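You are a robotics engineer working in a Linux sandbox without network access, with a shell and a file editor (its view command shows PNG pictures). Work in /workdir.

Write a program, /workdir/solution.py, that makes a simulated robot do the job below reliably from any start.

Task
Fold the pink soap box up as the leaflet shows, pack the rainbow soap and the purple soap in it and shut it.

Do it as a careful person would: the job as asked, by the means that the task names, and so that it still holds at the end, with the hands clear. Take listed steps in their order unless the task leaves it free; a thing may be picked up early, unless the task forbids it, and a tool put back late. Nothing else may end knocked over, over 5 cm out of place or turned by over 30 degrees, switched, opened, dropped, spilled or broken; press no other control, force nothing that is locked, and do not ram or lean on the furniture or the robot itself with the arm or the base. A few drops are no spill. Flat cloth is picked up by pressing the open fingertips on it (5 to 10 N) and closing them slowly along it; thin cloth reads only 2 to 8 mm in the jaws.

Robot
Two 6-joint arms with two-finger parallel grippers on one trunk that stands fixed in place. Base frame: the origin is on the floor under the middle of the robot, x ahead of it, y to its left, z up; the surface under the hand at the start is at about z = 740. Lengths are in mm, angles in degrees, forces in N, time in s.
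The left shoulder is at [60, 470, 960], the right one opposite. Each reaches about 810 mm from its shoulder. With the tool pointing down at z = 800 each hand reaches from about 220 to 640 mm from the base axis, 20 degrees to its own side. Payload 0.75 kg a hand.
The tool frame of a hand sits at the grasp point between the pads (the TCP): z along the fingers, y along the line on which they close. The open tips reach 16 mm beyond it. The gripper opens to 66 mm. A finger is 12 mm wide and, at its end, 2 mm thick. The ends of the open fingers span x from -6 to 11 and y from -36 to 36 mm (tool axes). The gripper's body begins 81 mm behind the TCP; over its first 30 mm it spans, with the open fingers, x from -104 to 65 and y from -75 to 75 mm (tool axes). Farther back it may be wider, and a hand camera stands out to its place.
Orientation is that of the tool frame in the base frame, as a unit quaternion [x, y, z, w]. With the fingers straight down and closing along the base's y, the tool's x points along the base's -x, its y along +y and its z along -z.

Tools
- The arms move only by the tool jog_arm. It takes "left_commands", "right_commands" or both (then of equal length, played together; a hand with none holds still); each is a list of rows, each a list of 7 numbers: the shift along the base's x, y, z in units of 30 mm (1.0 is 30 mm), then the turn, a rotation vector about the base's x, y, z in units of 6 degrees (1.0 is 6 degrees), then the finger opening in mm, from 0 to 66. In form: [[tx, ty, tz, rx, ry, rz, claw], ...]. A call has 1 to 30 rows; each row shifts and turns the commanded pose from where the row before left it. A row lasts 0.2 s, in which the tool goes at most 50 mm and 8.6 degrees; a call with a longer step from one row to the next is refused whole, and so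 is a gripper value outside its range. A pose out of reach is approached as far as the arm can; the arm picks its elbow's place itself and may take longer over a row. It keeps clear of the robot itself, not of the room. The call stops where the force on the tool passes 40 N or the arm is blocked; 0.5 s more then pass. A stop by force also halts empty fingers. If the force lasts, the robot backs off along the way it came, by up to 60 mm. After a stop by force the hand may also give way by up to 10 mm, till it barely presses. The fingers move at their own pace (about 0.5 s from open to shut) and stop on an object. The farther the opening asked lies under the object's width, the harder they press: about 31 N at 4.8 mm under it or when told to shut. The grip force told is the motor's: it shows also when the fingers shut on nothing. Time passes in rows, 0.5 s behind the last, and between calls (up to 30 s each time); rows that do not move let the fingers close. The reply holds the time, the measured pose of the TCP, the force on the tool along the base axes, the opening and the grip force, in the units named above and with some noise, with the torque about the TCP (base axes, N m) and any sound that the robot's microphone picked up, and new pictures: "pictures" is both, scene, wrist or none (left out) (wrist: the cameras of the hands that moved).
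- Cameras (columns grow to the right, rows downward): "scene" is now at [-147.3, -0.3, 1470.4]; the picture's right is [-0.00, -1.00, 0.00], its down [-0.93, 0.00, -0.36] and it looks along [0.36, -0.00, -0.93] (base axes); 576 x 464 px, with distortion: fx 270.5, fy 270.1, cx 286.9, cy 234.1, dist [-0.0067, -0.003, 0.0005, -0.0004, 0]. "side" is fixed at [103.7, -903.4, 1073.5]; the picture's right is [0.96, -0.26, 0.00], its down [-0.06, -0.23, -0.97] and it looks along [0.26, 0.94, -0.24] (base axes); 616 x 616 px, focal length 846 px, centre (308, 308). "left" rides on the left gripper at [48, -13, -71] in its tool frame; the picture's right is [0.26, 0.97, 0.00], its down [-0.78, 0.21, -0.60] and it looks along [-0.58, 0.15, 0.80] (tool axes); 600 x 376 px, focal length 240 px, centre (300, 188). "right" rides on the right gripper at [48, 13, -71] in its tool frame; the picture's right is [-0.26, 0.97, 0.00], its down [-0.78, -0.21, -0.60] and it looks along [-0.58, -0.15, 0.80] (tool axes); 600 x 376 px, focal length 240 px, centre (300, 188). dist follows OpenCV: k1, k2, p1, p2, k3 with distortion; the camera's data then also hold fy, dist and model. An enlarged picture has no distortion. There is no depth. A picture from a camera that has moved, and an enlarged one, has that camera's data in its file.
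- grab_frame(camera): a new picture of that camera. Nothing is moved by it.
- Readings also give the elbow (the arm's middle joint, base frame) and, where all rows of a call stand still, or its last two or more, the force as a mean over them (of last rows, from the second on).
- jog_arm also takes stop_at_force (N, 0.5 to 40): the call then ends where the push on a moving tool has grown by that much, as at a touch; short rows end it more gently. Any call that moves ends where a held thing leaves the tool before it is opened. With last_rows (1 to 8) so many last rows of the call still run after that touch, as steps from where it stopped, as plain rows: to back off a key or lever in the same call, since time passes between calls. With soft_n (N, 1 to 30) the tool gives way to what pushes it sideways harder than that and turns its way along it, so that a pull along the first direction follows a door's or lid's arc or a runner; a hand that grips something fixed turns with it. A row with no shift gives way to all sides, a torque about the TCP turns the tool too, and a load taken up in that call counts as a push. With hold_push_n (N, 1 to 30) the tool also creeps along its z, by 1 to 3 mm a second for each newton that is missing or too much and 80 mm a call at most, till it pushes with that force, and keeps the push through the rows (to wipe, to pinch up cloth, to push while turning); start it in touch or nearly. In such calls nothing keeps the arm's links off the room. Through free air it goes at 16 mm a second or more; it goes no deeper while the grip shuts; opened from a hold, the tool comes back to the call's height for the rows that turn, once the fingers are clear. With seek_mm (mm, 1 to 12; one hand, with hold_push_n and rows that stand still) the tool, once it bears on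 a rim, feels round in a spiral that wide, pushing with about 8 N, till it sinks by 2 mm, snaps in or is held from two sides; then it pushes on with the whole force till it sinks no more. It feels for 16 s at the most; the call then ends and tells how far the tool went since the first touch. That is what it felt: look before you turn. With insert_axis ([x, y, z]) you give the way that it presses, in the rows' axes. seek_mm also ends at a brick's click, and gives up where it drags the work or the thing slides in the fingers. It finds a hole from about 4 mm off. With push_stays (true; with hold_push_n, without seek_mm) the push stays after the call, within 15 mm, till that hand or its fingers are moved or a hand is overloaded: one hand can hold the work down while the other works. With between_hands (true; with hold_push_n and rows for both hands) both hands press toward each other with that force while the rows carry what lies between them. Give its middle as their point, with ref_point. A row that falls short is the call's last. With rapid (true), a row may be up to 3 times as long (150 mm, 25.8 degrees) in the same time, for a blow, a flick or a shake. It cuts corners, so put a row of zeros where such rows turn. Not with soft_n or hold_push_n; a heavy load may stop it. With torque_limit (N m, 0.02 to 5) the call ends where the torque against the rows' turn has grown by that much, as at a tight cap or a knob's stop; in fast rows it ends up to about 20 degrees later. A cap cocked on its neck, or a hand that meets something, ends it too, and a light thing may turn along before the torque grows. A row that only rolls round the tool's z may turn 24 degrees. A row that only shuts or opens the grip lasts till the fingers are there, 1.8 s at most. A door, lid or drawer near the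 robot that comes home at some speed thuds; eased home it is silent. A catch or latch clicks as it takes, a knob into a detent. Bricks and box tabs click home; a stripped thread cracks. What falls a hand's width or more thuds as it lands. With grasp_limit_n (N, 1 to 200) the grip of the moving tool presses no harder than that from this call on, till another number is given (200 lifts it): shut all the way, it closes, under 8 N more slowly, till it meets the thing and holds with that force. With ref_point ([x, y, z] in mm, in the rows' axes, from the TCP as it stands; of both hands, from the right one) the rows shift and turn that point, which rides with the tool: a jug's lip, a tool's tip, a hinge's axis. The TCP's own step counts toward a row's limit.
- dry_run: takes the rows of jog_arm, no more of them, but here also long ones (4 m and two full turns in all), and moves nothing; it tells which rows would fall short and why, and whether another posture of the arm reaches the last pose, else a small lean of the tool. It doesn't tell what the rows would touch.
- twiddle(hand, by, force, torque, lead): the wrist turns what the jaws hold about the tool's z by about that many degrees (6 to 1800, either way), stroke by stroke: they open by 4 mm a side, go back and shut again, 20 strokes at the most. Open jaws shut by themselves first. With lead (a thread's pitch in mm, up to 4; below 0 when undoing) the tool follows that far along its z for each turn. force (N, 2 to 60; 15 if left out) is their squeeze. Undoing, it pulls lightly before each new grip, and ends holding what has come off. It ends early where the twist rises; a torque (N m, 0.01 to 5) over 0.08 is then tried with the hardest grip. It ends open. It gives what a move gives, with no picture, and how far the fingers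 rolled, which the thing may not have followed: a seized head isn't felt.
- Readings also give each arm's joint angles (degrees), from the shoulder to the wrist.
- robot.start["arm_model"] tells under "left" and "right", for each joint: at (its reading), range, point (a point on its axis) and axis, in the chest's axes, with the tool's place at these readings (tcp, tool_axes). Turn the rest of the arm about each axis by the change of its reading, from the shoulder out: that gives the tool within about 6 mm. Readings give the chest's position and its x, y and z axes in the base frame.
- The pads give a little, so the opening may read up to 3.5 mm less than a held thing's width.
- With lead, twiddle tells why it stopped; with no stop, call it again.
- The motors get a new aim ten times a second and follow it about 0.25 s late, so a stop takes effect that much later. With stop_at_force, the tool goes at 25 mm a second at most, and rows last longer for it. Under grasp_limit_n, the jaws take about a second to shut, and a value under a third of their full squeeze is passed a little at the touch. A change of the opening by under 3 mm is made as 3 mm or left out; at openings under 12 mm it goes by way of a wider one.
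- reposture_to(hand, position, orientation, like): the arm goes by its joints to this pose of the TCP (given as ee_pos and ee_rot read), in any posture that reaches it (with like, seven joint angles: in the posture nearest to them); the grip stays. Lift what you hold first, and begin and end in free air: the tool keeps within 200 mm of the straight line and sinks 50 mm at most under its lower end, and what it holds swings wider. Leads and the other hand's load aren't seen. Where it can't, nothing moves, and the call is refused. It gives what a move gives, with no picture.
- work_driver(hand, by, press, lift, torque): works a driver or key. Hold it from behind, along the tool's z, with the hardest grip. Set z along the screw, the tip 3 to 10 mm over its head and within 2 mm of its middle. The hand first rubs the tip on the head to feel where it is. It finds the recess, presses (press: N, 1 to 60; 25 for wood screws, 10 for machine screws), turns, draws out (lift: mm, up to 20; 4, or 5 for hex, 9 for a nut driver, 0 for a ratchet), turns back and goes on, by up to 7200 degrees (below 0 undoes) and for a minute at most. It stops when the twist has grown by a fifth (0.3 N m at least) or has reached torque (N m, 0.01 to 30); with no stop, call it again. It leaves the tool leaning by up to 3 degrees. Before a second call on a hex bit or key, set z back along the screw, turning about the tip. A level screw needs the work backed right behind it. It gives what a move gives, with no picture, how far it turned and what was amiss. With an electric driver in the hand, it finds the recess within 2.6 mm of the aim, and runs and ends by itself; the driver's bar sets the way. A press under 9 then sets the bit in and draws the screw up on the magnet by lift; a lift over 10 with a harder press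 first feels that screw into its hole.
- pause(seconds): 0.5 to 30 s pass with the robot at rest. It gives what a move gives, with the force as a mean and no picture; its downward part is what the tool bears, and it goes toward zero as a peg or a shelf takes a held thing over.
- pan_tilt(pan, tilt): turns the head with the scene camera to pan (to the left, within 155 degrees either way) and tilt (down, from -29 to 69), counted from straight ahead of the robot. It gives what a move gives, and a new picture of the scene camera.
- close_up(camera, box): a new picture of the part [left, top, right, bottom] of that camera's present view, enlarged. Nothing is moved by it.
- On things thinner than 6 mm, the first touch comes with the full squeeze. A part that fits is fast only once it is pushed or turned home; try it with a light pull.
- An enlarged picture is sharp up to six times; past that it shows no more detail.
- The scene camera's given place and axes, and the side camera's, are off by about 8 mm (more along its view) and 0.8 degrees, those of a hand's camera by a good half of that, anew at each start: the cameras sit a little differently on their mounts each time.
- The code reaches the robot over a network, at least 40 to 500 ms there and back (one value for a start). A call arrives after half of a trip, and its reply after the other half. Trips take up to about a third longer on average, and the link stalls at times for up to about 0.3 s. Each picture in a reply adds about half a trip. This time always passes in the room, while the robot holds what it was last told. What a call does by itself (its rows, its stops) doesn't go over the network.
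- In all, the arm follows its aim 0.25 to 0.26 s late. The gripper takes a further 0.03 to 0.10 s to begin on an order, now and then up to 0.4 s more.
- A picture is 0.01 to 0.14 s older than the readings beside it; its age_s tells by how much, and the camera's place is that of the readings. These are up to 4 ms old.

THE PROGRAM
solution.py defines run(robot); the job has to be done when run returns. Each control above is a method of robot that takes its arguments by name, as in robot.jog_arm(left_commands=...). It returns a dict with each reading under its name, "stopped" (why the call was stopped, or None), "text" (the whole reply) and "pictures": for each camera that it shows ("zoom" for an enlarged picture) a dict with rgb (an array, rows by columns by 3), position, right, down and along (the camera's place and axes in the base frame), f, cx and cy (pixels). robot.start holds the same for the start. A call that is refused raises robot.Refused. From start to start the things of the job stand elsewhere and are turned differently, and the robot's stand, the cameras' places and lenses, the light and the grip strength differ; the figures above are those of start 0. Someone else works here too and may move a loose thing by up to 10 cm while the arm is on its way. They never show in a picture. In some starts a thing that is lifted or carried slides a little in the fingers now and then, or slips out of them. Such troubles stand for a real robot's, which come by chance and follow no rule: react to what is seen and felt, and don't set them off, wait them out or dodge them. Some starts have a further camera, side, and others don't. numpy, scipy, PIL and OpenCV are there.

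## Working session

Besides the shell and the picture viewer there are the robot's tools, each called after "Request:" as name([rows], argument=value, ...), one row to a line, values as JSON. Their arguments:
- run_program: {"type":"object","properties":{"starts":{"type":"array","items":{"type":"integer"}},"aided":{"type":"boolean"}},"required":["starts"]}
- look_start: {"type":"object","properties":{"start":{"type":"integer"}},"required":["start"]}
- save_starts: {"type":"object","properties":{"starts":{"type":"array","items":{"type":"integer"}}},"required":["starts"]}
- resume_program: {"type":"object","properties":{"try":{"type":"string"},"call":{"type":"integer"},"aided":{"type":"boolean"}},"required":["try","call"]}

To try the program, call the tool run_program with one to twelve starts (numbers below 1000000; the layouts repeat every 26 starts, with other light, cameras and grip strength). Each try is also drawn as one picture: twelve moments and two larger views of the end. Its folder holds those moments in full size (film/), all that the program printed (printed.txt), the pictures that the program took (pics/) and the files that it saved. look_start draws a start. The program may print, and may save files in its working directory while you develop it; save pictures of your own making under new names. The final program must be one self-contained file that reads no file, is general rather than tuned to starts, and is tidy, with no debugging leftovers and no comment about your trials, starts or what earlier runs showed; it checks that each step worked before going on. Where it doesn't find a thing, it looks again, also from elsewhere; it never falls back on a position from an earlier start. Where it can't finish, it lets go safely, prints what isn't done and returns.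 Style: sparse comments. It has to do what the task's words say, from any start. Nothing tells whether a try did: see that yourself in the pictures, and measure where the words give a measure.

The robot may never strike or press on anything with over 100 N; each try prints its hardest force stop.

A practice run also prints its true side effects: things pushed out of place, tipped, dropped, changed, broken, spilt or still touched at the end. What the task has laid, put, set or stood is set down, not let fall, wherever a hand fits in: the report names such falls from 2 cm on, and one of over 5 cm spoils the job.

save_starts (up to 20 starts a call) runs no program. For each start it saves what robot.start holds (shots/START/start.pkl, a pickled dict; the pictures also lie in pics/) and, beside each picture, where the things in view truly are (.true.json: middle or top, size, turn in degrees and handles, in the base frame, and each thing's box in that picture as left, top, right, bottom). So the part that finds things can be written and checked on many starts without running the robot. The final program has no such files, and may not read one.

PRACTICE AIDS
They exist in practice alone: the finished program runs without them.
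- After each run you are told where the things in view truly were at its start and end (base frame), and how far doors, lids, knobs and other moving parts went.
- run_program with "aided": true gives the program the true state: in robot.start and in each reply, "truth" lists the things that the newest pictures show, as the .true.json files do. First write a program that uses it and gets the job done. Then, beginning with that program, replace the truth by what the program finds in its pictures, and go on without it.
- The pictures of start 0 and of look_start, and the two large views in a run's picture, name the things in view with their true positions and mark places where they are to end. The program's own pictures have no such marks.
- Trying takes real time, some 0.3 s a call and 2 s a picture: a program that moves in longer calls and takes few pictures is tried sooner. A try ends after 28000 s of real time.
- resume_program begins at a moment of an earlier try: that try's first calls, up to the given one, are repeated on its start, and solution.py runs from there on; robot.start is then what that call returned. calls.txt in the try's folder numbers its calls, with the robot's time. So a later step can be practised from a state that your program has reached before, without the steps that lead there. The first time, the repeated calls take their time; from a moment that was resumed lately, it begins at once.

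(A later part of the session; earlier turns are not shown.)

```bash
cd /workdir && wc -l src/*.py dev/*.py && cat src/f_job.py
```

```text
   495 src/a_core.py
   118 src/b_card.py
   300 src/c_vision.py
    61 src/d_calib.py
   243 src/e_plan.py
   697 src/f_job.py
    11 src/g_run.py
    20 dev/a3.py
    10 dev/a3b.py
    23 dev/a4.py
    29 dev/a5.py
    28 dev/a6.py
    36 dev/a7.py
     6 dev/build.py
    21 dev/col.py
    27 dev/e1.py
    28 dev/e2.py
    27 dev/e3.py
    22 dev/e4.py
     9 dev/ed.py
     8 dev/front.py
     6 dev/full.py
    12 dev/g1.py
    49 dev/geo.py
   107 dev/harness.py
    12 dev/lay.py
    20 dev/lay2.py
    45 dev/lib.py
    70 dev/lib0.py
   143 dev/lid.py
     5 dev/lt.py
    14 dev/mont.py
    14 dev/pinch.py
    54 dev/pre.py
    10 dev/rect.py
     9 dev/s1.py
    50 dev/shut.py
     9 dev/shut2.py
    75 dev/shut_ok.py
     3 dev/strict.py
    12 dev/t1.py
    12 dev/t10.py
    12 dev/t11.py
     7 dev/t12.py
    10 dev/t13.py
    13 dev/t14.py
    35 dev/t2.py
    17 dev/t3.py
    12 dev/t4.py
    13 dev/t5.py
     6 dev/t6.py
    12 dev/t7.py
    27 dev/t8.py
    12 dev/t9.py
    12 dev/t_find.py
    12 dev/tv.py
    57 dev/vis0.py
    20 dev/x1.py
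    21 dev/x10.py
    30 dev/x11.py
    22 dev/x12.py
    39 dev/x13.py
    17 dev/x14.py
    46 dev/x15.py
    19 dev/x16.py
    14 dev/x17.py
    41 dev/x18.py
    26 dev/x19.py
    27 dev/x2.py
    26 dev/x20.py
    22 dev/x21.py
    65 dev/x22.py
    75 dev/x23.py
    26 dev/x3.py
    10 dev/x4.py
    14 dev/x5.py
    31 dev/x6.py
    17 dev/x7.py
     7 dev/x8.py
    19 dev/x9.py
    11 dev/y1.py
  3852 total


ROLLS = (90, -90)
SOAP_PLACES = {"rainbow soap": -35, "purple soap": 35}
CARRY_HEIGHT = 58
SOAP_GRIPS = list(product((0, 14, 27), (0, 180)))
# Front wall: way of one finger (outward, up, lean) that bends its top over, and of both fingers that roll it in.
BEND = [(73, 0, 12), (71.5, 8, 8), (70, 15, 3), (66, 23, -4), (60, 27, -8), (51, 29, -6), (38, 29, 3), (26, 27, 10)]
ROLL_IN = [((66, 57), (38, 75)), ((62, 31), (34, 51)), ((42, 30), (14, 51)), ((28, 30), (0, 51)), ((17, 30), (-11, 51)),
           ((7, 28), (-20, 49)), ((4, 26), (-24, 44)), ((3, 23), (-24, 37)), ((3, 20), (-23, 30)), ((2, 17), (-21, 23)),
           ((2, 12), (-20, 16)), ((2, 9), (-19, 11))]
# Lid flap: outer finger, inner finger, force.
LEVER = [(38, 3, -18, 28, 0, 0), (14, 3, -42, 28, -3, 0), (14, 7, -42, 18, -8, -1), (15, 12, -40, 8, -8, -5),
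         (13, 14, -38, 3, -8, -14), (6, 18, -38, 3, -6, -18)]
# Lid: back wall's angle, lid's angle, how far below its edge the fingers bear, their lean.
LIFT_LID = [(4, 5, 10, 36), (14, 10, 12, 38), (30, 14, 15, 38), (50, 16, 22, 40), (70, 16, 28, 40), (88, 18, 32, 40), (88, 28, 34, 40)]
TIP_LID = [(88, 28, 34, 40), (88, 45, 36, 42), (88, 56, 38, 45), (88, 65, 38, 45)]
LID_IN, LID_SHUT = (88, 79, 38, 45), (89, 91, 38, 45)
# Tucking: places (y, z) and force of the fingers that push the flap in.
TUCK = [(-57, 61, 1), (-52, 57, 4), (-47, 54, 6), (-43, 52, 6), (-39, 51, 6)]


def ear_grip(name, angle, flip, rise=0):
    panel = PANELS[name]
    up, out = PANELS[panel.parent].out, panel.out
    axes = turn(cross(out, up), 15) @ np.c_[-flip * out, flip * cross(up, out), -up]
    return panel_frames(ORIGIN, {name: angle, panel.parent: 83})[name] * Pose(panel.crease + 33 * out + (2.5 + rise) * up, axes)


def front_wall(*angles):
    return dict(zip(("front wall", "wall top", "inner wall"), angles))


def soap_grip(lean, roll):
    return Pose((0, 0, -12), aim(0, lean, roll))


def soap_place(x, yaw):
    return Pose((x, 5, CARD + SOAP[2]), turn(UP, yaw))


def behind_lid(box):
    return Crease(box, "back wall", 180, 0, lean=36)


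def on_lid(box, wall, lid, below, lean):
    """Where the hand bears on the lid from behind, and the direction into the lid."""
    crease, both = behind_lid(box), wall + lid
    along, outside = vec(cosd(both), sind(both)), vec(sind(both), -cosd(both))
    edge = vec(0, CARD / 2) + 36.1 * vec(cosd(wall), sind(wall)) + 94 * along + CARD / 2 * outside
    across, flank = vec(cosd(lean), -sind(lean)), vec(sind(lean - 22), cosd(lean - 22))
    end = edge - below * flank + 5 * across if flank @ outside < 0 else edge - below * along + 5 * across * np.sign(across @ outside)
    return crease.pose(*end, lean), crease.vector(*-outside)


ON_SOAPS = Pose((0, -8, CARD + SOAP[2] + 2.5), aim(90, 32, 180))


def at_front(y, z, roll):
    return Pose((0, y, z), aim(90, 28, roll))


class Job:
    def __init__(self, robot):
        self.robot, self.rig = robot, Rig(robot)
        self.planner = Planner(self.rig)
        self.box, self.angles, self.soaps, self.packed = flat_pose(350, 100, 0), {}, {}, set()
        self.scene_error, self.done, self.states = np.zeros(3), [], [{}]
        self.held_at = self.in_hand = None

    # Looking

    def survey(self):
        """Finds the box from the head, in whichever of its possible states explains the picture best, and the soaps."""
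        view, fits = self.rig.overview(), []
        view.pose.p -= self.scene_error
        for state in self.states:
            angles = {**self.angles, **state}
            if rough := find_box(view, angles, self.box, 60 if self.angles else 180):
                box, bent, _, _ = fit_box(view, rough, angles, vec(10, 10, 1, 0.1, 0.1, 5), state, (8, 5, 3))
                fits.append((explained(view, box, bent), box, {name: max(0, bent[name]) for name in state}))
        if not fits:
            raise Failed("the box isn't seen")
        if len(fits) > 1: LOG("states", [(f[0], *f[2].values()) for f in fits])  #DEV
        _, box, state = max(fits, key=lambda fit: fit[0])
        self.box = flat_pose(*box.p[:2], box.yaw)
        self.angles.update(state)
        seen = {name: soap for name in SOAP_PLACES if (soap := find_soap(view, name, Pose((400, -50, TABLE + 27)), 450))}
        self.soaps.update(seen)
        self.packed = (self.packed - set(seen)) | {name for name in seen if self.lies_right(seen[name])}
        on_table = self.rig.room.on_table if self.done else self.box(card_points({}))
        self.rig.room = Room(view, self.box, self.angles, seen.values(), on_table)
        TRUTH("survey", None, self.box)  #DEV

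    def prepare(self):
        self.scene_error = np.zeros(3)
        self.survey()
        before = self.box
        calibrated = calibrate(self.rig, before)
        self.scene_error = before.p - calibrated.p
        self.survey()
        if np.abs(calibrated.to(self.box) * (1, 1, 1, 0, 0, 100)).max() > 6:
            raise Failed("the blank moved while it was measured")
        self.box = calibrated

    def sight(self, arm, states):
        """The box's pose by the hand's camera, and the creases named in the state that fits best; None if none fits."""
        view, fits = self.rig.look(arm), []
        if self.in_hand:
            view.hide_soap(arm.pose * self.in_hand)
        for state in states:
            if found := track_box(view, self.box, {**self.angles, **state}, state):
                box, angles = found
                fits.append((explained(view, box, angles), flat_pose(*box.p[:2], box.yaw), {name: max(0, angles[name]) for name in state}))
        box, angles = max(fits, key=lambda fit: fit[0])[1:] if fits else (self.box, states[0]); LOG("locate", arm.name, FITS[-2:], self.box.to(box)[:2], angles, [(f[0], *f[2].values()) for f in fits] if len(fits) > 1 else ""); TRUTH("", None, box); KEEP(view, box, {**self.angles, **angles})  #DEV
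        return max(fits, key=lambda fit: fit[0])[1:] if fits else None

    def locate(self, arm, *states):
        found, here = self.sight(arm, states or [{}]), arm.target
        if found is None:
            self.rig.move(arm, here.shifted(0, 0, 55))
            found = self.sight(arm, states or [{}])
            self.rig.move(arm, here)
        if found is None:
            raise Failed("the box isn't where it was expected")
        self.box, angles = found
        self.angles.update(angles)

    # Holding and moving the box

    def hold(self, arm, hold):
        if self.held_at is None:
            self.rig.travel(arm, self.box * hold.shifted(0, 0, 70), claw=40)
            seen, before = self.sight(arm, [{}]), self.box
            if not seen or np.linalg.norm(seen[0].p - before.p) > 14:
                self.locate(self.rig.other(arm))
                if np.linalg.norm(self.box.p - before.p) > 10:
                    raise Failed("the box has moved")
                seen = [self.box]
            pose = seen[0] * hold
        elif np.allclose(self.held_at.p, hold.p):
            return
        else:
            pose = arm.target.shifted(self.box.R @ (hold.p - self.held_at.p))
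            self.let_go(arm, 20)
        self.rig.move(arm, pose.shifted(0, 0, 15), speed=15, claw=0, free=True)
        self.held_at = hold
        self.rig.press(arm, pose, 31)

    def let_go(self, arm, rise=70):
        pose, self.held_at = arm.target, None
        self.rig.send({arm: arm.stay(3, load=NO_FORCE) + arm.rows([pose.shifted(0, 0, 8), pose.shifted(0, 0, rise)], 20)})

    def set_to(self, arm, hover, opening, hold, *creases):
        """Brings the worker over its work and the helper down on the box. Measures creases that were begun before."""
        self.rig.travel(arm, self.box * hover, claw=opening)
        if self.held_at is None:
            self.locate(arm, {name: self.angles[name] for name in creases if name in self.angles})
        self.hold(self.rig.other(arm), hold)
        self.locate(arm)

    def drag(self, handle, path):
        rig, arms = self.rig, handle.arms
        if len(arms) == 1:
            rig.park(rig.other(arms[0]))
        for arm, pose in zip(arms, handle.poses(self.box, 65)):
            rig.travel(arm, pose, claw=30)
        self.locate(arms[0])
        if np.linalg.norm(self.box.p - path[0].p) > 25:
            return
        rig.move_together(arms, [handle.poses(self.box, 10)], 15)
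        rig.move_together(arms, [handle.poses(self.box)], 3, DRAG_FORCE)
        rig.move_together(arms, [handle.poses(box) for box in path[1:]], 10)
        LOG("dragged", [arm.pose.p - arm.target.p for arm in arms])  #DEV
        rig.move_together(arms, [handle.poses(path[-1], height) for height in (4, 65)], 15, NO_FORCE)
        self.survey()

    def carry(self, grip, path):
        rig, arm = self.rig, grip.arm
        rig.park(rig.other(arm))
        above = grip.pose.shifted(0, 0, 30) * Pose((0, 0, -35))
        rig.travel(arm, self.box * above, claw=30)
        self.locate(arm)
        if np.linalg.norm(self.box.p - path[0].p) > 25:
            return
        start = self.box * grip.pose
        rig.send({arm: arm.rows([start * Pose((0, 0, -24))], 15) + arm.rows([start], 6) + arm.stay(4, claw=0)})
        LOG("carry", arm.width)  #DEV
        if arm.width < 0.9:
            raise Failed("the hand missed the wall")
        rig.move(arm, *[box * grip.pose for box in path[1:]], speed=12)
        self.box = path[-1]
        rig.send({arm: arm.stay(2, claw=30) + arm.rows([self.box * grip.pose * Pose((0, 0, -24)), self.box * above], 15)})
        self.locate(arm)

    # Folding

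    def pry(self, arm, crease, push, radius, angle):
        """Lifts a flat panel by friction on its cut edge and keeps it up until the crease has taken a set."""
        rig, holder, length, low = self.rig, self.rig.other(arm), crease.length, 2 * sind(crease.lean)
        height, holding_down = radius * sind(angle), holder.load
        rig.move(arm, crease.pose(length + 6, 9), speed=12, claw=crease.opening, free=True)
        rig.move(arm, crease.pose(length + 5, low), speed=3, load=-9 * UP)
        LOG("table", crease.place(arm) - (length, 0), arm.force)  #DEV
        rig.move(arm, crease.pose(length, low), speed=1.5, load=crease.vector(-5, -8))
        for share in (0.65, 1):
            rig.send({arm: arm.stay(2, load=crease.vector(-share * push, -7)),
                      holder: holder.stay(2, load=crease.vector(0.5 * share * push, holder.load[2]))})
            rig.bear_down(holder, 31)
        LOG("pressed", crease.place(arm) - (length, 0), arm.force); TRUTH("", arm.name)  #DEV
        for z in np.arange(0.25, 2.3, 0.15) * height:
            a = np.degrees(np.arcsin(min(z, crease.place(arm)[1] + 5, height) / radius))
            force = crease.vector(-push * cosd(a) - 3 * sind(a), 3 * cosd(a) - push * sind(a))
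            rig.move(arm, crease.pose(length - radius * (1 - cosd(a)), low + z), load=force)
            MORE(crease.place(arm) - (length, 0), round(crease.out @ arm.force))  #DEV
            if crease.place(arm)[1] > 0.92 * height:
                break
        self.robot.pause(seconds=2)
        LOG("pried", crease.place(arm) - (length, 0), height); TRUTH("", arm.name)  #DEV
        rows = arm.rows([crease.pose(length + 2, 0.6 * height)], 3, load=NO_FORCE)
        rig.send({arm: rows + arm.rows([crease.pose(length + 9, 8)], 6), holder: holder.stay(3, load=holding_down)})

    def overfold(self, arm, crease, angle, seconds, force=4):
        """Gets under a panel that stands a little open, and folds it far over for a while."""
        rig, length, radius = self.rig, crease.length, 0.67 * crease.length
        rig.move(arm, crease.pose(length + 8, 8), speed=12, claw=crease.opening)
        rig.move(arm, crease.pose(length + 4, 0), speed=6, load=-2 * UP)
        rows = []
        for a in np.r_[12:min(angle, 90):7, 90:angle:8, angle]:
            z = np.clip(length * sind(a) - 5 - 0.1 * a, 0, radius) if a < 90 else CARD / 2 * (1 - cosd(a)) + radius * sind(a)
            load = force * crease.vector(-sind(max(a, 90)), cosd(max(a, 90)))
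            rows += arm.rows([crease.pose(crease.touching(a, z), z)], 6, load=load)
        rig.send({arm: rows})
        if angle < 90:
            LOG("swing", crease.place(arm) - (crease.touching(a, z), z)); TRUTH("", arm.name)  #DEV
            rig.urge(arm, -crease.out, 1.5)
        self.robot.pause(seconds=seconds)
        LOG("over", crease.place(arm) - (crease.touching(a, z), z)); TRUTH("", arm.name)  #DEV

    def fold_part(self, name, opening, spots):
        ways = {}
        for roll in ROLLS:
            wide, crease = Crease(ORIGIN, name, roll, 40), Crease(ORIGIN, name, roll, opening)
            length = crease.length
            ways[roll] = [(wide.pose(length + 12, 60), 40, NO_FORCE), (wide.pose(length + 3, 0), 40, wide.vector(-16, 4.5)),
                          (wide.pose(length - 6, 20), 40, wide.vector(-15, -3)), (crease.pose(0, 22), opening, crease.vector(-10, 0)),
                          (crease.pose(-17, 15), opening, NO_FORCE), (crease.pose(-15, length + 35), opening, NO_FORCE)]
        return Part(ways, spots)

    def fold_up(self, arm, name, roll, hold, opening, angle, seconds, enough):
        length, pries, folds = PANELS[name].length, 0, 0
        hover = Crease(ORIGIN, name, roll, 40).pose(length + 12, 60)
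        self.set_to(arm, hover, 40, hold, name)
        while self.angles.setdefault(name, 0) < enough - max(folds - 1, 0):
            if max(pries, folds) == 4:
                raise Failed(f"the {name} doesn't stay up")
< truncated lines 340-506 >
... (crease.pose(112, 96), 40, crease.vector(-8, -5)),
                          *[(*flap(ORIGIN, roll).straddle(step[:2], step[2:4]), crease.vector(*step[4:])) for step in LEVER[1::2]]]

        def perform(arm, chosen):
            (roll, hold), = chosen
            self.set_to(arm, ways[roll][0][0], 40, hold, "lid flap")
            reach = 4.0
            for _ in range(4):
                if self.angles.setdefault("lid flap", 0) < 25:
                    self.pry(arm, lid(self.box, roll), 9, 125, 50)
                self.lever_flap(arm, flap(self.box, roll), reach)
                self.angles.update({"back wall": 6, "lid": 8})
                self.locate(arm, {"lid flap": 58})
                if self.angles["lid flap"] > 54:
                    return
                reach -= min(5, (60 - self.angles["lid flap"]) / 2)
            raise Failed("the lid flap doesn't stay up")

        return Stage("lid flap", [Part(ways, product((0, -22, 22), (15, 5, 25)))], {"lid flap": 60}, perform)

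    def lever_flap(self, arm, crease, reach):
        """One finger presses the lid down while the other bends the flap up behind it."""
        rig, again = self.rig, self.angles["lid flap"] >= 25
        steps = np.array([(26, 45, -36, 45, 0, 0), (24, 14, -38, 10, 0, 0), *LEVER[-2:]] if again else LEVER, float)
        steps = np.r_[steps, [(reach, 20, -38, 3, -4, -18)]]
        pose, opening = crease.straddle(steps[0, :2], steps[0, 2:4])
        rig.move(arm, pose, speed=8, claw=opening)
        for a, b in zip(steps, steps[1:]):
            rows = []
            for step in np.linspace(a, b, int(np.abs(a - b)[:4].max() / 4) + 2)[1:]:
                pose, opening = crease.straddle(step[:2], step[2:4])
                rows += arm.rows([pose], 10, claw=opening, load=crease.vector(*step[4:]))
            with suppress(Slipped):
                rig.send({arm: rows})
            LOG("lever", b[:4], crease.out @ (arm.pose.p - pose.p), arm.pose.p[2] - pose.p[2], arm.width - opening); TRUTH("", arm.name)  #DEV
        self.robot.pause(seconds=4)
        rig.move(arm, arm.target.shifted(0, 0, 15), crease.pose(0, 70), speed=10, claw=40, load=NO_FORCE)

    # Packing and shutting

    def choose_grip(self, name):
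        """The easiest arm and grip for a soap, with the hand's poses for taking and for laying it."""
        options = []
        for arm, (lean, roll), half_turn, yaw in product(self.rig.arms, SOAP_GRIPS, (0, 180), (90, -90)):
            grip = Pose((0, 0, 0), turn(UP, half_turn)) * soap_grip(lean, roll)
            place = soap_place(SOAP_PLACES[name], yaw) * soap_grip(lean, roll)
            take = self.soaps[name] * grip
            way = take.to(self.box * place)
            keys = [(take.step(k * way).shifted(0, 0, 45 - TABLE), 66, NO_FORCE) for k in np.linspace(0, 1, 7)]
            turning = np.linalg.norm(way[3:])
            if turning < 2.7:
                effort = self.planner.hardest(arm, np.zeros((1, 3)), keys, 1.3)[0]
                options.append((effort + turning / 30 + lean / (700 if roll else 150), arm, grip, place))
        cost, *choice = min(options, key=lambda option: option[0])
        if not np.isfinite(cost):
            raise Failed(f"the {name} is out of reach")
        LOG("grip", cost, choice[0].name, np.degrees(np.arccos(-choice[1].R[2, 2])), np.degrees((self.soaps[name] * choice[1]).to(self.box * choice[2])[5]))  #DEV
        return choice

    def pack(self, name):
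        rig = self.rig
        if name not in self.soaps:
            raise Failed(f"the {name} isn't seen")
        arm, grip, place = self.choose_grip(name)
        rig.park(rig.other(arm))
        for _ in range(3):
            rig.travel(arm, self.soaps[name] * grip.shifted(0, 0, 15) * Pose((0, 0, -60)), claw=66)
            before, found = self.soaps[name], find_soap(rig.look(arm), name, self.soaps[name], 110)
            if found is None:
                raise Failed(f"the {name} isn't where it was seen")
            if abs(wrap(found.yaw - before.yaw)) > 90:
                found = found * Pose((0, 0, 0), turn(UP, 180))
            self.soaps[name] = found
            if np.linalg.norm(found.p - before.p) < 20:
                break
        SOAPLOG(name, found)  #DEV
        take = self.soaps[name] * grip
        rig.move(arm, take.shifted(0, 0, 25), speed=15, free=True)
        rig.send({arm: arm.rows([take], 5) + arm.stay(4, claw=0)})
        LOG("soap grip", arm.width)  #DEV
        if not 45 < arm.width < 54:
            raise Failed(f"the hand missed the {name}")
        self.in_hand = grip.inv()
        rig.move(arm, take.shifted(0, 0, CARRY_HEIGHT), speed=15, free=True)
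        try:
            self.bring(arm, place)
        except Slipped:
            raise
        except Failed:
            rig.move(arm, take.shifted(0, 0, CARRY_HEIGHT))
            self.lay(arm, take)
            raise
        self.lay(arm, self.box * place)
        found = find_soap(rig.look(arm), name, self.box * place * grip.inv(), 30)
        SOAPLOG(name, found)  #DEV
        if not (found and self.lies_right(found)):
            raise Failed(f"the {name} doesn't lie right in the box")
        self.packed.add(name)

    def bring(self, arm, place):
        """Carries the soap level to its place over the box, and looks whether the box is still there."""
        for _ in range(3):
            before = self.box
            self.rig.move(arm, (before * place).shifted(0, 0, CARRY_HEIGHT), free=True)
            if arm.width < 45:
                raise Slipped("the soap slipped")
            self.locate(arm)
            if np.linalg.norm(self.box.p - before.p) < 12:
                return
        raise Failed("the box keeps moving")

    def lay(self, arm, pose):
        self.rig.move(arm, pose.shifted(0, 0, 42), pose.shifted(0, 0, 8), speed=8)
        self.rig.move(arm, pose.shifted(0, 0, -3), speed=4, load=-3 * UP)
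        clear = pose.shifted(0, 0, 25)
        self.rig.send({arm: arm.stay(2, claw=57, load=NO_FORCE) + arm.rows([clear, clear * Pose((0, 0, -50))], 10)})
        self.in_hand = None

    def lies_right(self, soap):
        corners = (self.box.inv() * soap)(list(product((-32, 32), (-25, 25), [0])))
        return (np.abs(corners[:, :2] - (0, 5)) < (73, 43)).all()

    def push_lid(self, arm, box, steps, force, forward=0):
        rows = []
        for a, b in zip(steps, steps[1:]):
            for step in np.linspace(a, b, 4)[1:]:
                pose, inward = on_lid(box, *step)
                rows += arm.rows([pose], 6, load=force * inward - box.R[:, 1] * (3 if b[0] < 35 else forward))
        self.rig.send({arm: rows})
        LOG("lid", steps[-1], box.R.T @ (arm.pose.p - pose.p)); TRUTH("", arm.name)  #DEV

    def raise_lid(self, front, back, roll):
        """The back hand pushes the lid over, while the front hand holds the box down and then keeps it from sliding."""
        rig = self.rig
        rig.travel(front, self.box * ON_SOAPS.shifted(0, 0, 60), claw=60)
        self.locate(front)
        box = self.box
        rig.move(front, box * ON_SOAPS.shifted(0, 0, 15), free=True)
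        rig.send({front: front.rows([box * ON_SOAPS], 4) + front.stay(4, load=-18 * UP)})
        self.locate(back)
        lid, crease = self.box, behind_lid(self.box)
        rig.move(back, crease.pose(165, 80), crease.pose(158, 14), free=True)
        rig.move(back, crease.pose(145, 5), crease.pose(131, 5), speed=4, load=crease.vector(-1, 0))
        self.push_lid(back, lid, LIFT_LID, 3)
        rig.send({front: front.stay(3, load=NO_FORCE) + front.rows([front.target.shifted(0, 0, 8), Pose(box((0, -60, 55)), front.target.R)], 8)})
        self.box = box
        rig.move(front, box * at_front(-72, 50, roll), box * at_front(-68, 25, roll), speed=10, claw=0, free=True)
        rig.move(front, box * at_front(-55, 25, roll), speed=4)
        self.push_lid(back, lid, TIP_LID, 6)
        return lid

    def tuck(self, front, back, lid, roll):
        """The front hand bends the flap in past the wall, and the back hand lowers the lid."""
        rig, rearward = self.rig, self.box.R[:, 1]
        at = lambda y, z: self.box * at_front(y, z, roll)
        rig.move(front, at(-66, 28), speed=6)
        for further in (0, 4, 8):
            rig.move(front, at(-67, 66), speed=6, free=True)
            rig.move(front, at(-64, 62), speed=3, free=True)
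            rig.send({front: sum((front.rows([at(y + further * (y > -42), z)], 3, load=push * rearward) for y, z, push in TUCK), [])})
            LOG("tuck0", self.box.inv()(front.pose.p), self.box.R.T @ front.force, lid.R.T @ (back.pose.p - back.target.p), lid.R.T @ back.force); TRUTH("", front.name)  #DEV
            rig.urge(front, rearward)
            LOG("tuck", self.box.inv()(front.pose.p), self.box.R.T @ front.force, lid.R.T @ (back.pose.p - back.target.p), lid.R.T @ back.force); TRUTH("", front.name)  #DEV
            self.push_lid(back, lid, [TIP_LID[-1], LID_IN], 7)
            short = rig.urge(back, -UP, 3)
            LOG("sink", short, self.box.inv()(front.pose.p), self.box.R.T @ front.force, lid.R.T @ (back.pose.p - back.target.p), lid.R.T @ back.force); TRUTH("", front.name)  #DEV
            if short > 4:
                self.push_lid(back, lid, [LID_IN, TIP_LID[-1]], 4)
            rig.move(front, at(-50, 52), at(-66, 52), speed=5, load=NO_FORCE)
            LOG("off", self.box.inv()(front.pose.p), lid.R.T @ (back.pose.p - back.target.p), lid.R.T @ back.force); TRUTH("", front.name)  #DEV
            if short <= 4:
                return
        raise Failed("the flap doesn't go in")

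    def shut(self, front, roll):
        rig, back = self.rig, self.rig.other(front)
        rig.travel(back, behind_lid(self.box).pose(100, 125), claw=40)
        if self.angles["back wall"] + self.angles["lid"] < 160:
            lid = self.raise_lid(front, back, roll)
            self.tuck(front, back, lid, roll)
        else:
            rig.travel(front, self.box * at_front(-90, 90, roll), claw=0)
            self.locate(back)
            lid = self.box
            rig.move(back, on_lid(lid, *LID_IN)[0].shifted(0, 0, 25), free=True)
        rig.move(front, *[self.box * at_front(y, 25, roll) for y in (-68, -55)], speed=5)
        self.push_lid(back, lid, [LID_IN, LID_SHUT], 12, 2)
        short = rig.urge(back, -UP, 0)
        LOG("pressed", short, back.force); TRUTH("", front.name)  #DEV
        self.robot.pause(seconds=5)
        rig.move(front, self.box * at_front(-90, 40, roll), self.box * at_front(-110, 90, roll))
        rig.move(back, back.target.shifted(0, 0, 10), back.target.shifted(0, 0, 80), speed=8, load=NO_FORCE)
        if short > 5:
            raise Failed("the lid doesn't go down")

    def packing_stage(self):
        places = {(lean, roll, yaw): [(soap_place(x, yaw) * soap_grip(lean, roll), 57, NO_FORCE) for x in SOAP_PLACES.values()]
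                  for (lean, roll), yaw in product(SOAP_GRIPS, (90, -90))}
        tucks = {roll: [(ON_SOAPS.shifted(0, 0, 60), 60, NO_FORCE), (ON_SOAPS, 60, -18 * UP), (at_front(-70, 25, roll), 0, NO_FORCE),
                        (at_front(-40, 45, roll), 0, vec(0, 10, 0))] for roll in ROLLS}
        pushes = [(behind_lid(ORIGIN).pose(*place), 40, NO_FORCE) for place in ((100, 125), (165, 80), (145, 5))]
        pushes += [(pose, 40, 8 * inward) for step in (*LIFT_LID[::2], TIP_LID[-1], LID_SHUT) for pose, inward in [on_lid(ORIGIN, *step)]]
        nearer = "right" if sum(soap.p[1] - self.box.p[1] for soap in self.soaps.values()) <= 0 else "left"
        states = [{"back wall": wall, "lid": lid} for wall, lid in ((5, 10), (28, 14), (52, 20), (52, 42), (85, 84), (87, 96))]

        def perform(arm, ways):
            for name in sorted(set(SOAP_PLACES) - self.packed):
                self.rig.travel(arm, self.box * ON_SOAPS.shifted(0, 0, 60), claw=66)
                self.locate(arm)
                self.pack(name)
            CHECK("packed", self)  #DEV
            self.shut(arm, ways[1][0])
            self.robot.pause(seconds=5)
            self.survey()
            if self.angles["back wall"] + self.angles["lid"] < 179:
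                raise Failed("the lid doesn't stay shut")

        return Stage("soaps and lid", [Part(places), Part(tucks), Part({0: pushes}, by_helper=True)], {}, perform, states, [nearer])

    # The whole

    def withdraw(self):
        """Lets go of whatever is held or pressed, and rises clear."""
        for arm in sorted(self.rig.arms, key=lambda arm: arm.load[2] < -10):
            arm.give_in()
            pose, opening = arm.pose, min(66, arm.width + 12) if arm.width > 0.9 else 0
            with suppress(Failed, self.robot.Refused):
                rows = arm.stay(3, claw=opening)
                if pose.p[2] < TABLE + 90:
                    rows += arm.rows([pose * Pose((0, 0, -15)), (pose * Pose((0, 0, -40))).shifted(0, 0, 40)], 10)
                self.rig.send({arm: rows})
        self.held_at = self.in_hand = None

    def persist(self, action):
        for tries_left in range(5, -1, -1):
            try:
                if tries_left < 5:
                    self.survey()
                return action()
            except (Failed, self.robot.Refused) as trouble:
                LOG("TROUBLE", str(trouble)[:200]); TRUTH("", "left"); GIVE_UP()  #DEV
                self.withdraw()
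                if not tries_left:
                    raise Failed(str(trouble)) from None

    def advance(self, stages):
        """Slides the box to where one of the stages is easy, and does that one."""
        for slides in range(8):
            stage, choice, slide = self.planner.plan(stages, self.box, self.angles, 0.05 * slides)
            if choice:
                worker = choice[0]
                helper = self.rig.other(worker)
                self.rig.park(helper)
                self.states = stage.states
                stage.perform(*choice)
                self.states = [{}]
                self.rig.park(worker)
                if self.held_at:
                    self.let_go(helper)
                return stage
            LOG("slide", slide[0].label, [(*b.p[:2], b.yaw) for b in slide[1][::len(slide[1]) - 1]], len(slide[1]))  #DEV
            (self.carry if isinstance(slide[0], Grip) else self.drag)(*slide)
        raise Failed(f"the box can't be brought into place for the {stage.name}")

    def work(self):
        if not self.done:
            self.persist(self.prepare)
            self.done.append("measuring")
            CHECK("ready", self)  #DEV
        hands = "left", "right"
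        for group in (lambda: map(self.side_stage, hands), lambda: [self.front_stage()], lambda: map(self.wing_stage, hands),
                      lambda: [self.flap_stage()], lambda: [self.packing_stage()]):
            while stages := [stage for stage in group() if stage.name not in self.done]:
                self.done.append(self.persist(lambda: self.advance(stages)).name)
                CHECK(self.done[-1].replace(" ", "_"), self)  #DEV
```

```bash
cd /workdir && sed -n 228,410p src/f_job.py
```

```text
        rows = []
        for a in np.r_[12:min(angle, 90):7, 90:angle:8, angle]:
            z = np.clip(length * sind(a) - 5 - 0.1 * a, 0, radius) if a < 90 else CARD / 2 * (1 - cosd(a)) + radius * sind(a)
            load = force * crease.vector(-sind(max(a, 90)), cosd(max(a, 90)))
            rows += arm.rows([crease.pose(crease.touching(a, z), z)], 6, load=load)
        rig.send({arm: rows})
        if angle < 90:
            LOG("swing", crease.place(arm) - (crease.touching(a, z), z)); TRUTH("", arm.name)  #DEV
            rig.urge(arm, -crease.out, 1.5)
        self.robot.pause(seconds=seconds)
        LOG("over", crease.place(arm) - (crease.touching(a, z), z)); TRUTH("", arm.name)  #DEV

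    def fold_part(self, name, opening, spots):
        ways = {}
        for roll in ROLLS:
            wide, crease = Crease(ORIGIN, name, roll, 40), Crease(ORIGIN, name, roll, opening)
            length = crease.length
            ways[roll] = [(wide.pose(length + 12, 60), 40, NO_FORCE), (wide.pose(length + 3, 0), 40, wide.vector(-16, 4.5)),
                          (wide.pose(length - 6, 20), 40, wide.vector(-15, -3)), (crease.pose(0, 22), opening, crease.vector(-10, 0)),
                          (crease.pose(-17, 15), opening, NO_FORCE), (crease.pose(-15, length + 35), opening, NO_FORCE)]
        return Part(ways, spots)

    def fold_up(self, arm, name, roll, hold, opening, angle, seconds, enough):
        length, pries, folds = PANELS[name].length, 0, 0
        hover = Crease(ORIGIN, name, roll, 40).pose(length + 12, 60)
        self.set_to(arm, hover, 40, hold, name)
        while self.angles.setdefault(name, 0) < enough - max(folds - 1, 0):
            if max(pries, folds) == 4:
                raise Failed(f"the {name} doesn't stay up")
            if folds:
                self.rig.travel(arm, self.box * hover, claw=40)
            if self.angles[name] < 9:
                self.pry(arm, Crease(self.box, name, roll, 40), 16 + 2 * pries, length, 35 if length > 30 else 45)
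                self.rig.move(arm, self.box * hover, free=True)
                self.locate(arm, {name: 12})
                pries += 1
            else:
                crease = Crease(self.box, name, roll, opening)
                self.overfold(arm, crease, angle + 3 * folds, seconds)
                self.rig.move(arm, crease.pose(-0.3 * length, length), crease.pose(0, length + 20), crease.pose(-15, length + 35),
                              speed=10, load=NO_FORCE)
                self.locate(arm, {name: 0.58 * angle})
                folds += 1

    def fold_ear(self, arm, name, flip):
        """Takes the ear by its faces and turns it about its crease, which also keeps the side upright."""
        rig = self.rig
        at = lambda angle, rise=0: self.box * ear_grip(name, angle, flip, rise)
        rig.travel(arm, at(self.angles.get(name, 0), 50), claw=26)
        self.locate(arm, {name: self.angles[name]} if name in self.angles else {})
        start = self.angles.setdefault(name, 0)
        rig.send({arm: arm.rows([at(start, 50), at(start, 25)], 15) + arm.rows([at(start)], 6) + arm.stay(4, claw=0)})
        LOG("ear", arm.width)  #DEV
        if arm.width < 0.9:
            raise Failed(f"the hand missed the {name}")
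        rig.move(arm, *[at(angle) for angle in np.linspace(start, 146, 12)[1:]], speed=9)
        LOG("turned", arm.width); TRUTH("", arm.name)  #DEV
        if arm.width < 0.9:
            raise Slipped(f"the {name} slipped from the fingers")
        self.robot.pause(seconds=7)
        rows = arm.rows([at(angle) for angle in np.linspace(146, 90, 5)[1:]], 9) + arm.stay(2, claw=20)
        rig.send({arm: rows + arm.rows([at(90, 50)], 12)})
        self.angles[name] = 86

    def side_stage(self, hand):
        name, ears = f"{hand} side", [f"{hand} {end} ear" for end in ("front", "back")]
        spots = list(product(-PANELS[name].out[0] * vec(28, 18, 38), (0, -24, 24)))
        twists = [Part({flip: [(ear_grip(ear, angle, flip, rise), 26, NO_FORCE)
                               for angle, rise in ((0, 50), (0, 0), (35, 0), (70, 0), (110, 0), (146, 0), (90, 50))]
                        for flip in (1, -1)}, spots) for ear in ears]

        def perform(arm, ways):
            if not any(ear in self.angles for ear in ears):
                self.fold_up(arm, name, *ways[0], 26, 137, 7, 76)
            for ear, (flip, hold) in zip(ears, ways[1:]):
                if self.angles.get(ear, 0) < 75:
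                    self.hold(self.rig.other(arm), hold)
                    self.fold_ear(arm, ear, flip)

        return Stage(name, [self.fold_part(name, 26, spots), *twists], {name: 79, **dict.fromkeys(ears, 86)}, perform)

    def wing_stage(self, hand):
        name = f"{hand} lid wing"
        spots = list(product(-PANELS[name].out[0] * vec(30, 20, 40), (135, 108, 168)))

        def perform(arm, ways):
            self.fold_up(arm, name, *ways[0], 22, 166, 4, 87)

        return Stage(name, [self.fold_part(name, 22, spots)], {name: 96}, perform)

    def front_stage(self):
        front = lambda box, roll: Crease(box, "front wall", roll, 30, length=76.3)
        foot = lambda box, roll: Crease(box, "front wall", roll, 50, lean=22, length=38.2)
        curls, rolls = {}, {}
        for roll in ROLLS:
            crease, under = front(ORIGIN, roll), foot(ORIGIN, roll)
            curls[roll] = [(crease.pose(75, 75), 30, NO_FORCE),
                           (crease.pose(82, 0), 30, crease.vector(-10, 4)),
                           *[(crease.pose(*place), 30, crease.vector(-9, 0)) for place in BEND[3:]],
                           (under.pose(40, 0), 50, crease.vector(-12, 7)), (under.pose(5, 25), 50, crease.vector(-10, 0))]
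            rolls[roll] = [(*crease.straddle(*places), crease.vector(-6, 0)) for places in ROLL_IN[::2]]
        locked = front_wall(89, 80, 99)
        result = {**locked, "left side": 88.5, "right side": 88.5}

        def perform(arm, ways):
            (first_roll, first_hold), (second_roll, second_hold) = ways
            hover, helper = curls[first_roll][0][0], self.rig.other(arm)
            self.set_to(arm, hover, 30, first_hold, "front wall")
            for _ in range(8):
                wall, top, inner = (self.angles.setdefault(name, 0) for name in locked)
                if wall > 80 and inner > 80:
                    return self.angles.update(result)
                if wall > 38 and top > 45:
                    self.ways = arm.name, ways; CHECK("curled", self)  #DEV
                    self.states = [front_wall(52), {"front wall": 55, "inner wall": 55}, locked]
                    self.hold(helper, second_hold)
                    self.roll_in(arm, front(self.box, second_roll))
                    self.angles.update(result)
                    self.locate(arm, locked)
                    continue
                self.hold(helper, first_hold)
                if top > 45:
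                    self.states = [front_wall(47), front_wall(15), front_wall(3)]
                    self.swing_up(arm, foot(self.box, first_roll))
                else:
                    self.states = [front_wall(2, 64), front_wall(30, 12), front_wall(0, 12)]
                    self.bend_top(arm, front(self.box, first_roll))
                self.rig.move(arm, self.box * hover, claw=30, free=True)
                self.locate(arm, *self.states)
            raise Failed("the front wall doesn't stay")

        parts = Part(curls, product((0, -22, 22), (24, 32, 40))), Part(rolls, product((0, -22, 22), (68, 80)))
        return Stage("front wall", parts, result, perform)

    def bend_top(self, arm, crease):
        """Bends the front wall's top over. The finger leans inward, which keeps the wall itself flat."""
        rig = self.rig
        if self.angles["front wall"] > 18:
            rig.move(arm, crease.pose(70, 95), crease.pose(-10, 95), crease.pose(-5, 50), speed=12, claw=30)
            rig.move(arm, crease.pose(12, 36), crease.pose(24, 20), crease.pose(30, 3), speed=5, load=-12 * UP)
            self.robot.pause(seconds=6)
            rig.move(arm, crease.pose(30, 60), crease.pose(88, 60), speed=12, load=NO_FORCE)
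        if self.angles["wall top"] < 20:
            self.pry(arm, crease, 10, 48, 47)
        way = [place for place in BEND if place[1] >= 40 * sind(self.angles["wall top"]) - 14]
        rig.move(arm, crease.pose(84, way[0][1] + 8), speed=12, claw=30)
        rig.move(arm, crease.pose(80, *way[0][1:]), speed=6, load=-2 * UP)
        for place in way:
            rig.move(arm, crease.pose(*place), speed=4, load=crease.vector(-min(3 + place[1] / 4, 9), -place[1] / 12))
            LOG(place, crease.place(arm)); TRUTH("", arm.name)  #DEV
        rig.urge(arm, -crease.out)
        self.robot.pause(seconds=5)
        LOG("bent", crease.place(arm)); TRUTH("", arm.name)  #DEV
        rig.move(arm, crease.pose(45, 30, -4), crease.pose(64, 30), speed=8, load=NO_FORCE)

    def swing_up(self, arm, crease):
        """Raises the wall with its bent top between the fingers, and stops short of the ears."""
        self.rig.move(arm, crease.pose(70, 42), speed=12, claw=crease.opening, free=True)
        if self.angles["front wall"] < 9:
            self.pry(arm, crease, 12, crease.length, 40)
        else:
            self.overfold(arm, crease, 83, 5, 7)
        self.rig.move(arm, crease.pose(40, 22), crease.pose(46, 68), speed=8, load=NO_FORCE)

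    def roll_in(self, arm, crease):
        """Takes the curled wall between the fingers, draws it down into the box and squeezes till the tabs click."""
        rig = self.rig
        pose, opening = crease.straddle(*ROLL_IN[0])
        rig.travel(arm, pose, claw=opening)
        for places in ROLL_IN[1:]:
            pose, opening = crease.straddle(*places)
            miss = rig.servo(arm, pose, 12, opening, 2, 3)
            LOG(places, crease.out @ (arm.pose.p - pose.p), arm.pose.p[2] - pose.p[2], arm.width - opening, rig.servoed); TRUTH("", arm.name)  #DEV
            if miss > 11:
                raise Failed("the front wall jams")
        clicks = 0
        for middle, lean, opening in [(-9, 0, 24), (-7, 0, 0), (-5, 15, 0), (-4, 0, 0), (-5, 15, 0), (-4, -6, 0)] * 3:
            pose = Pose(crease.origin + crease.vector(middle, 9), crease.leaning(lean))
            with suppress(Slipped):
                clicks += rig.send({arm: arm.rows([pose], 3, opening, -14 * UP) + arm.stay(2)})["text"].count("click")
            LOG("rock", middle, lean, arm.pose.p[2] - TABLE, arm.width, clicks); TRUTH("", arm.name)  #DEV
            if clicks >= 2:
                break
```

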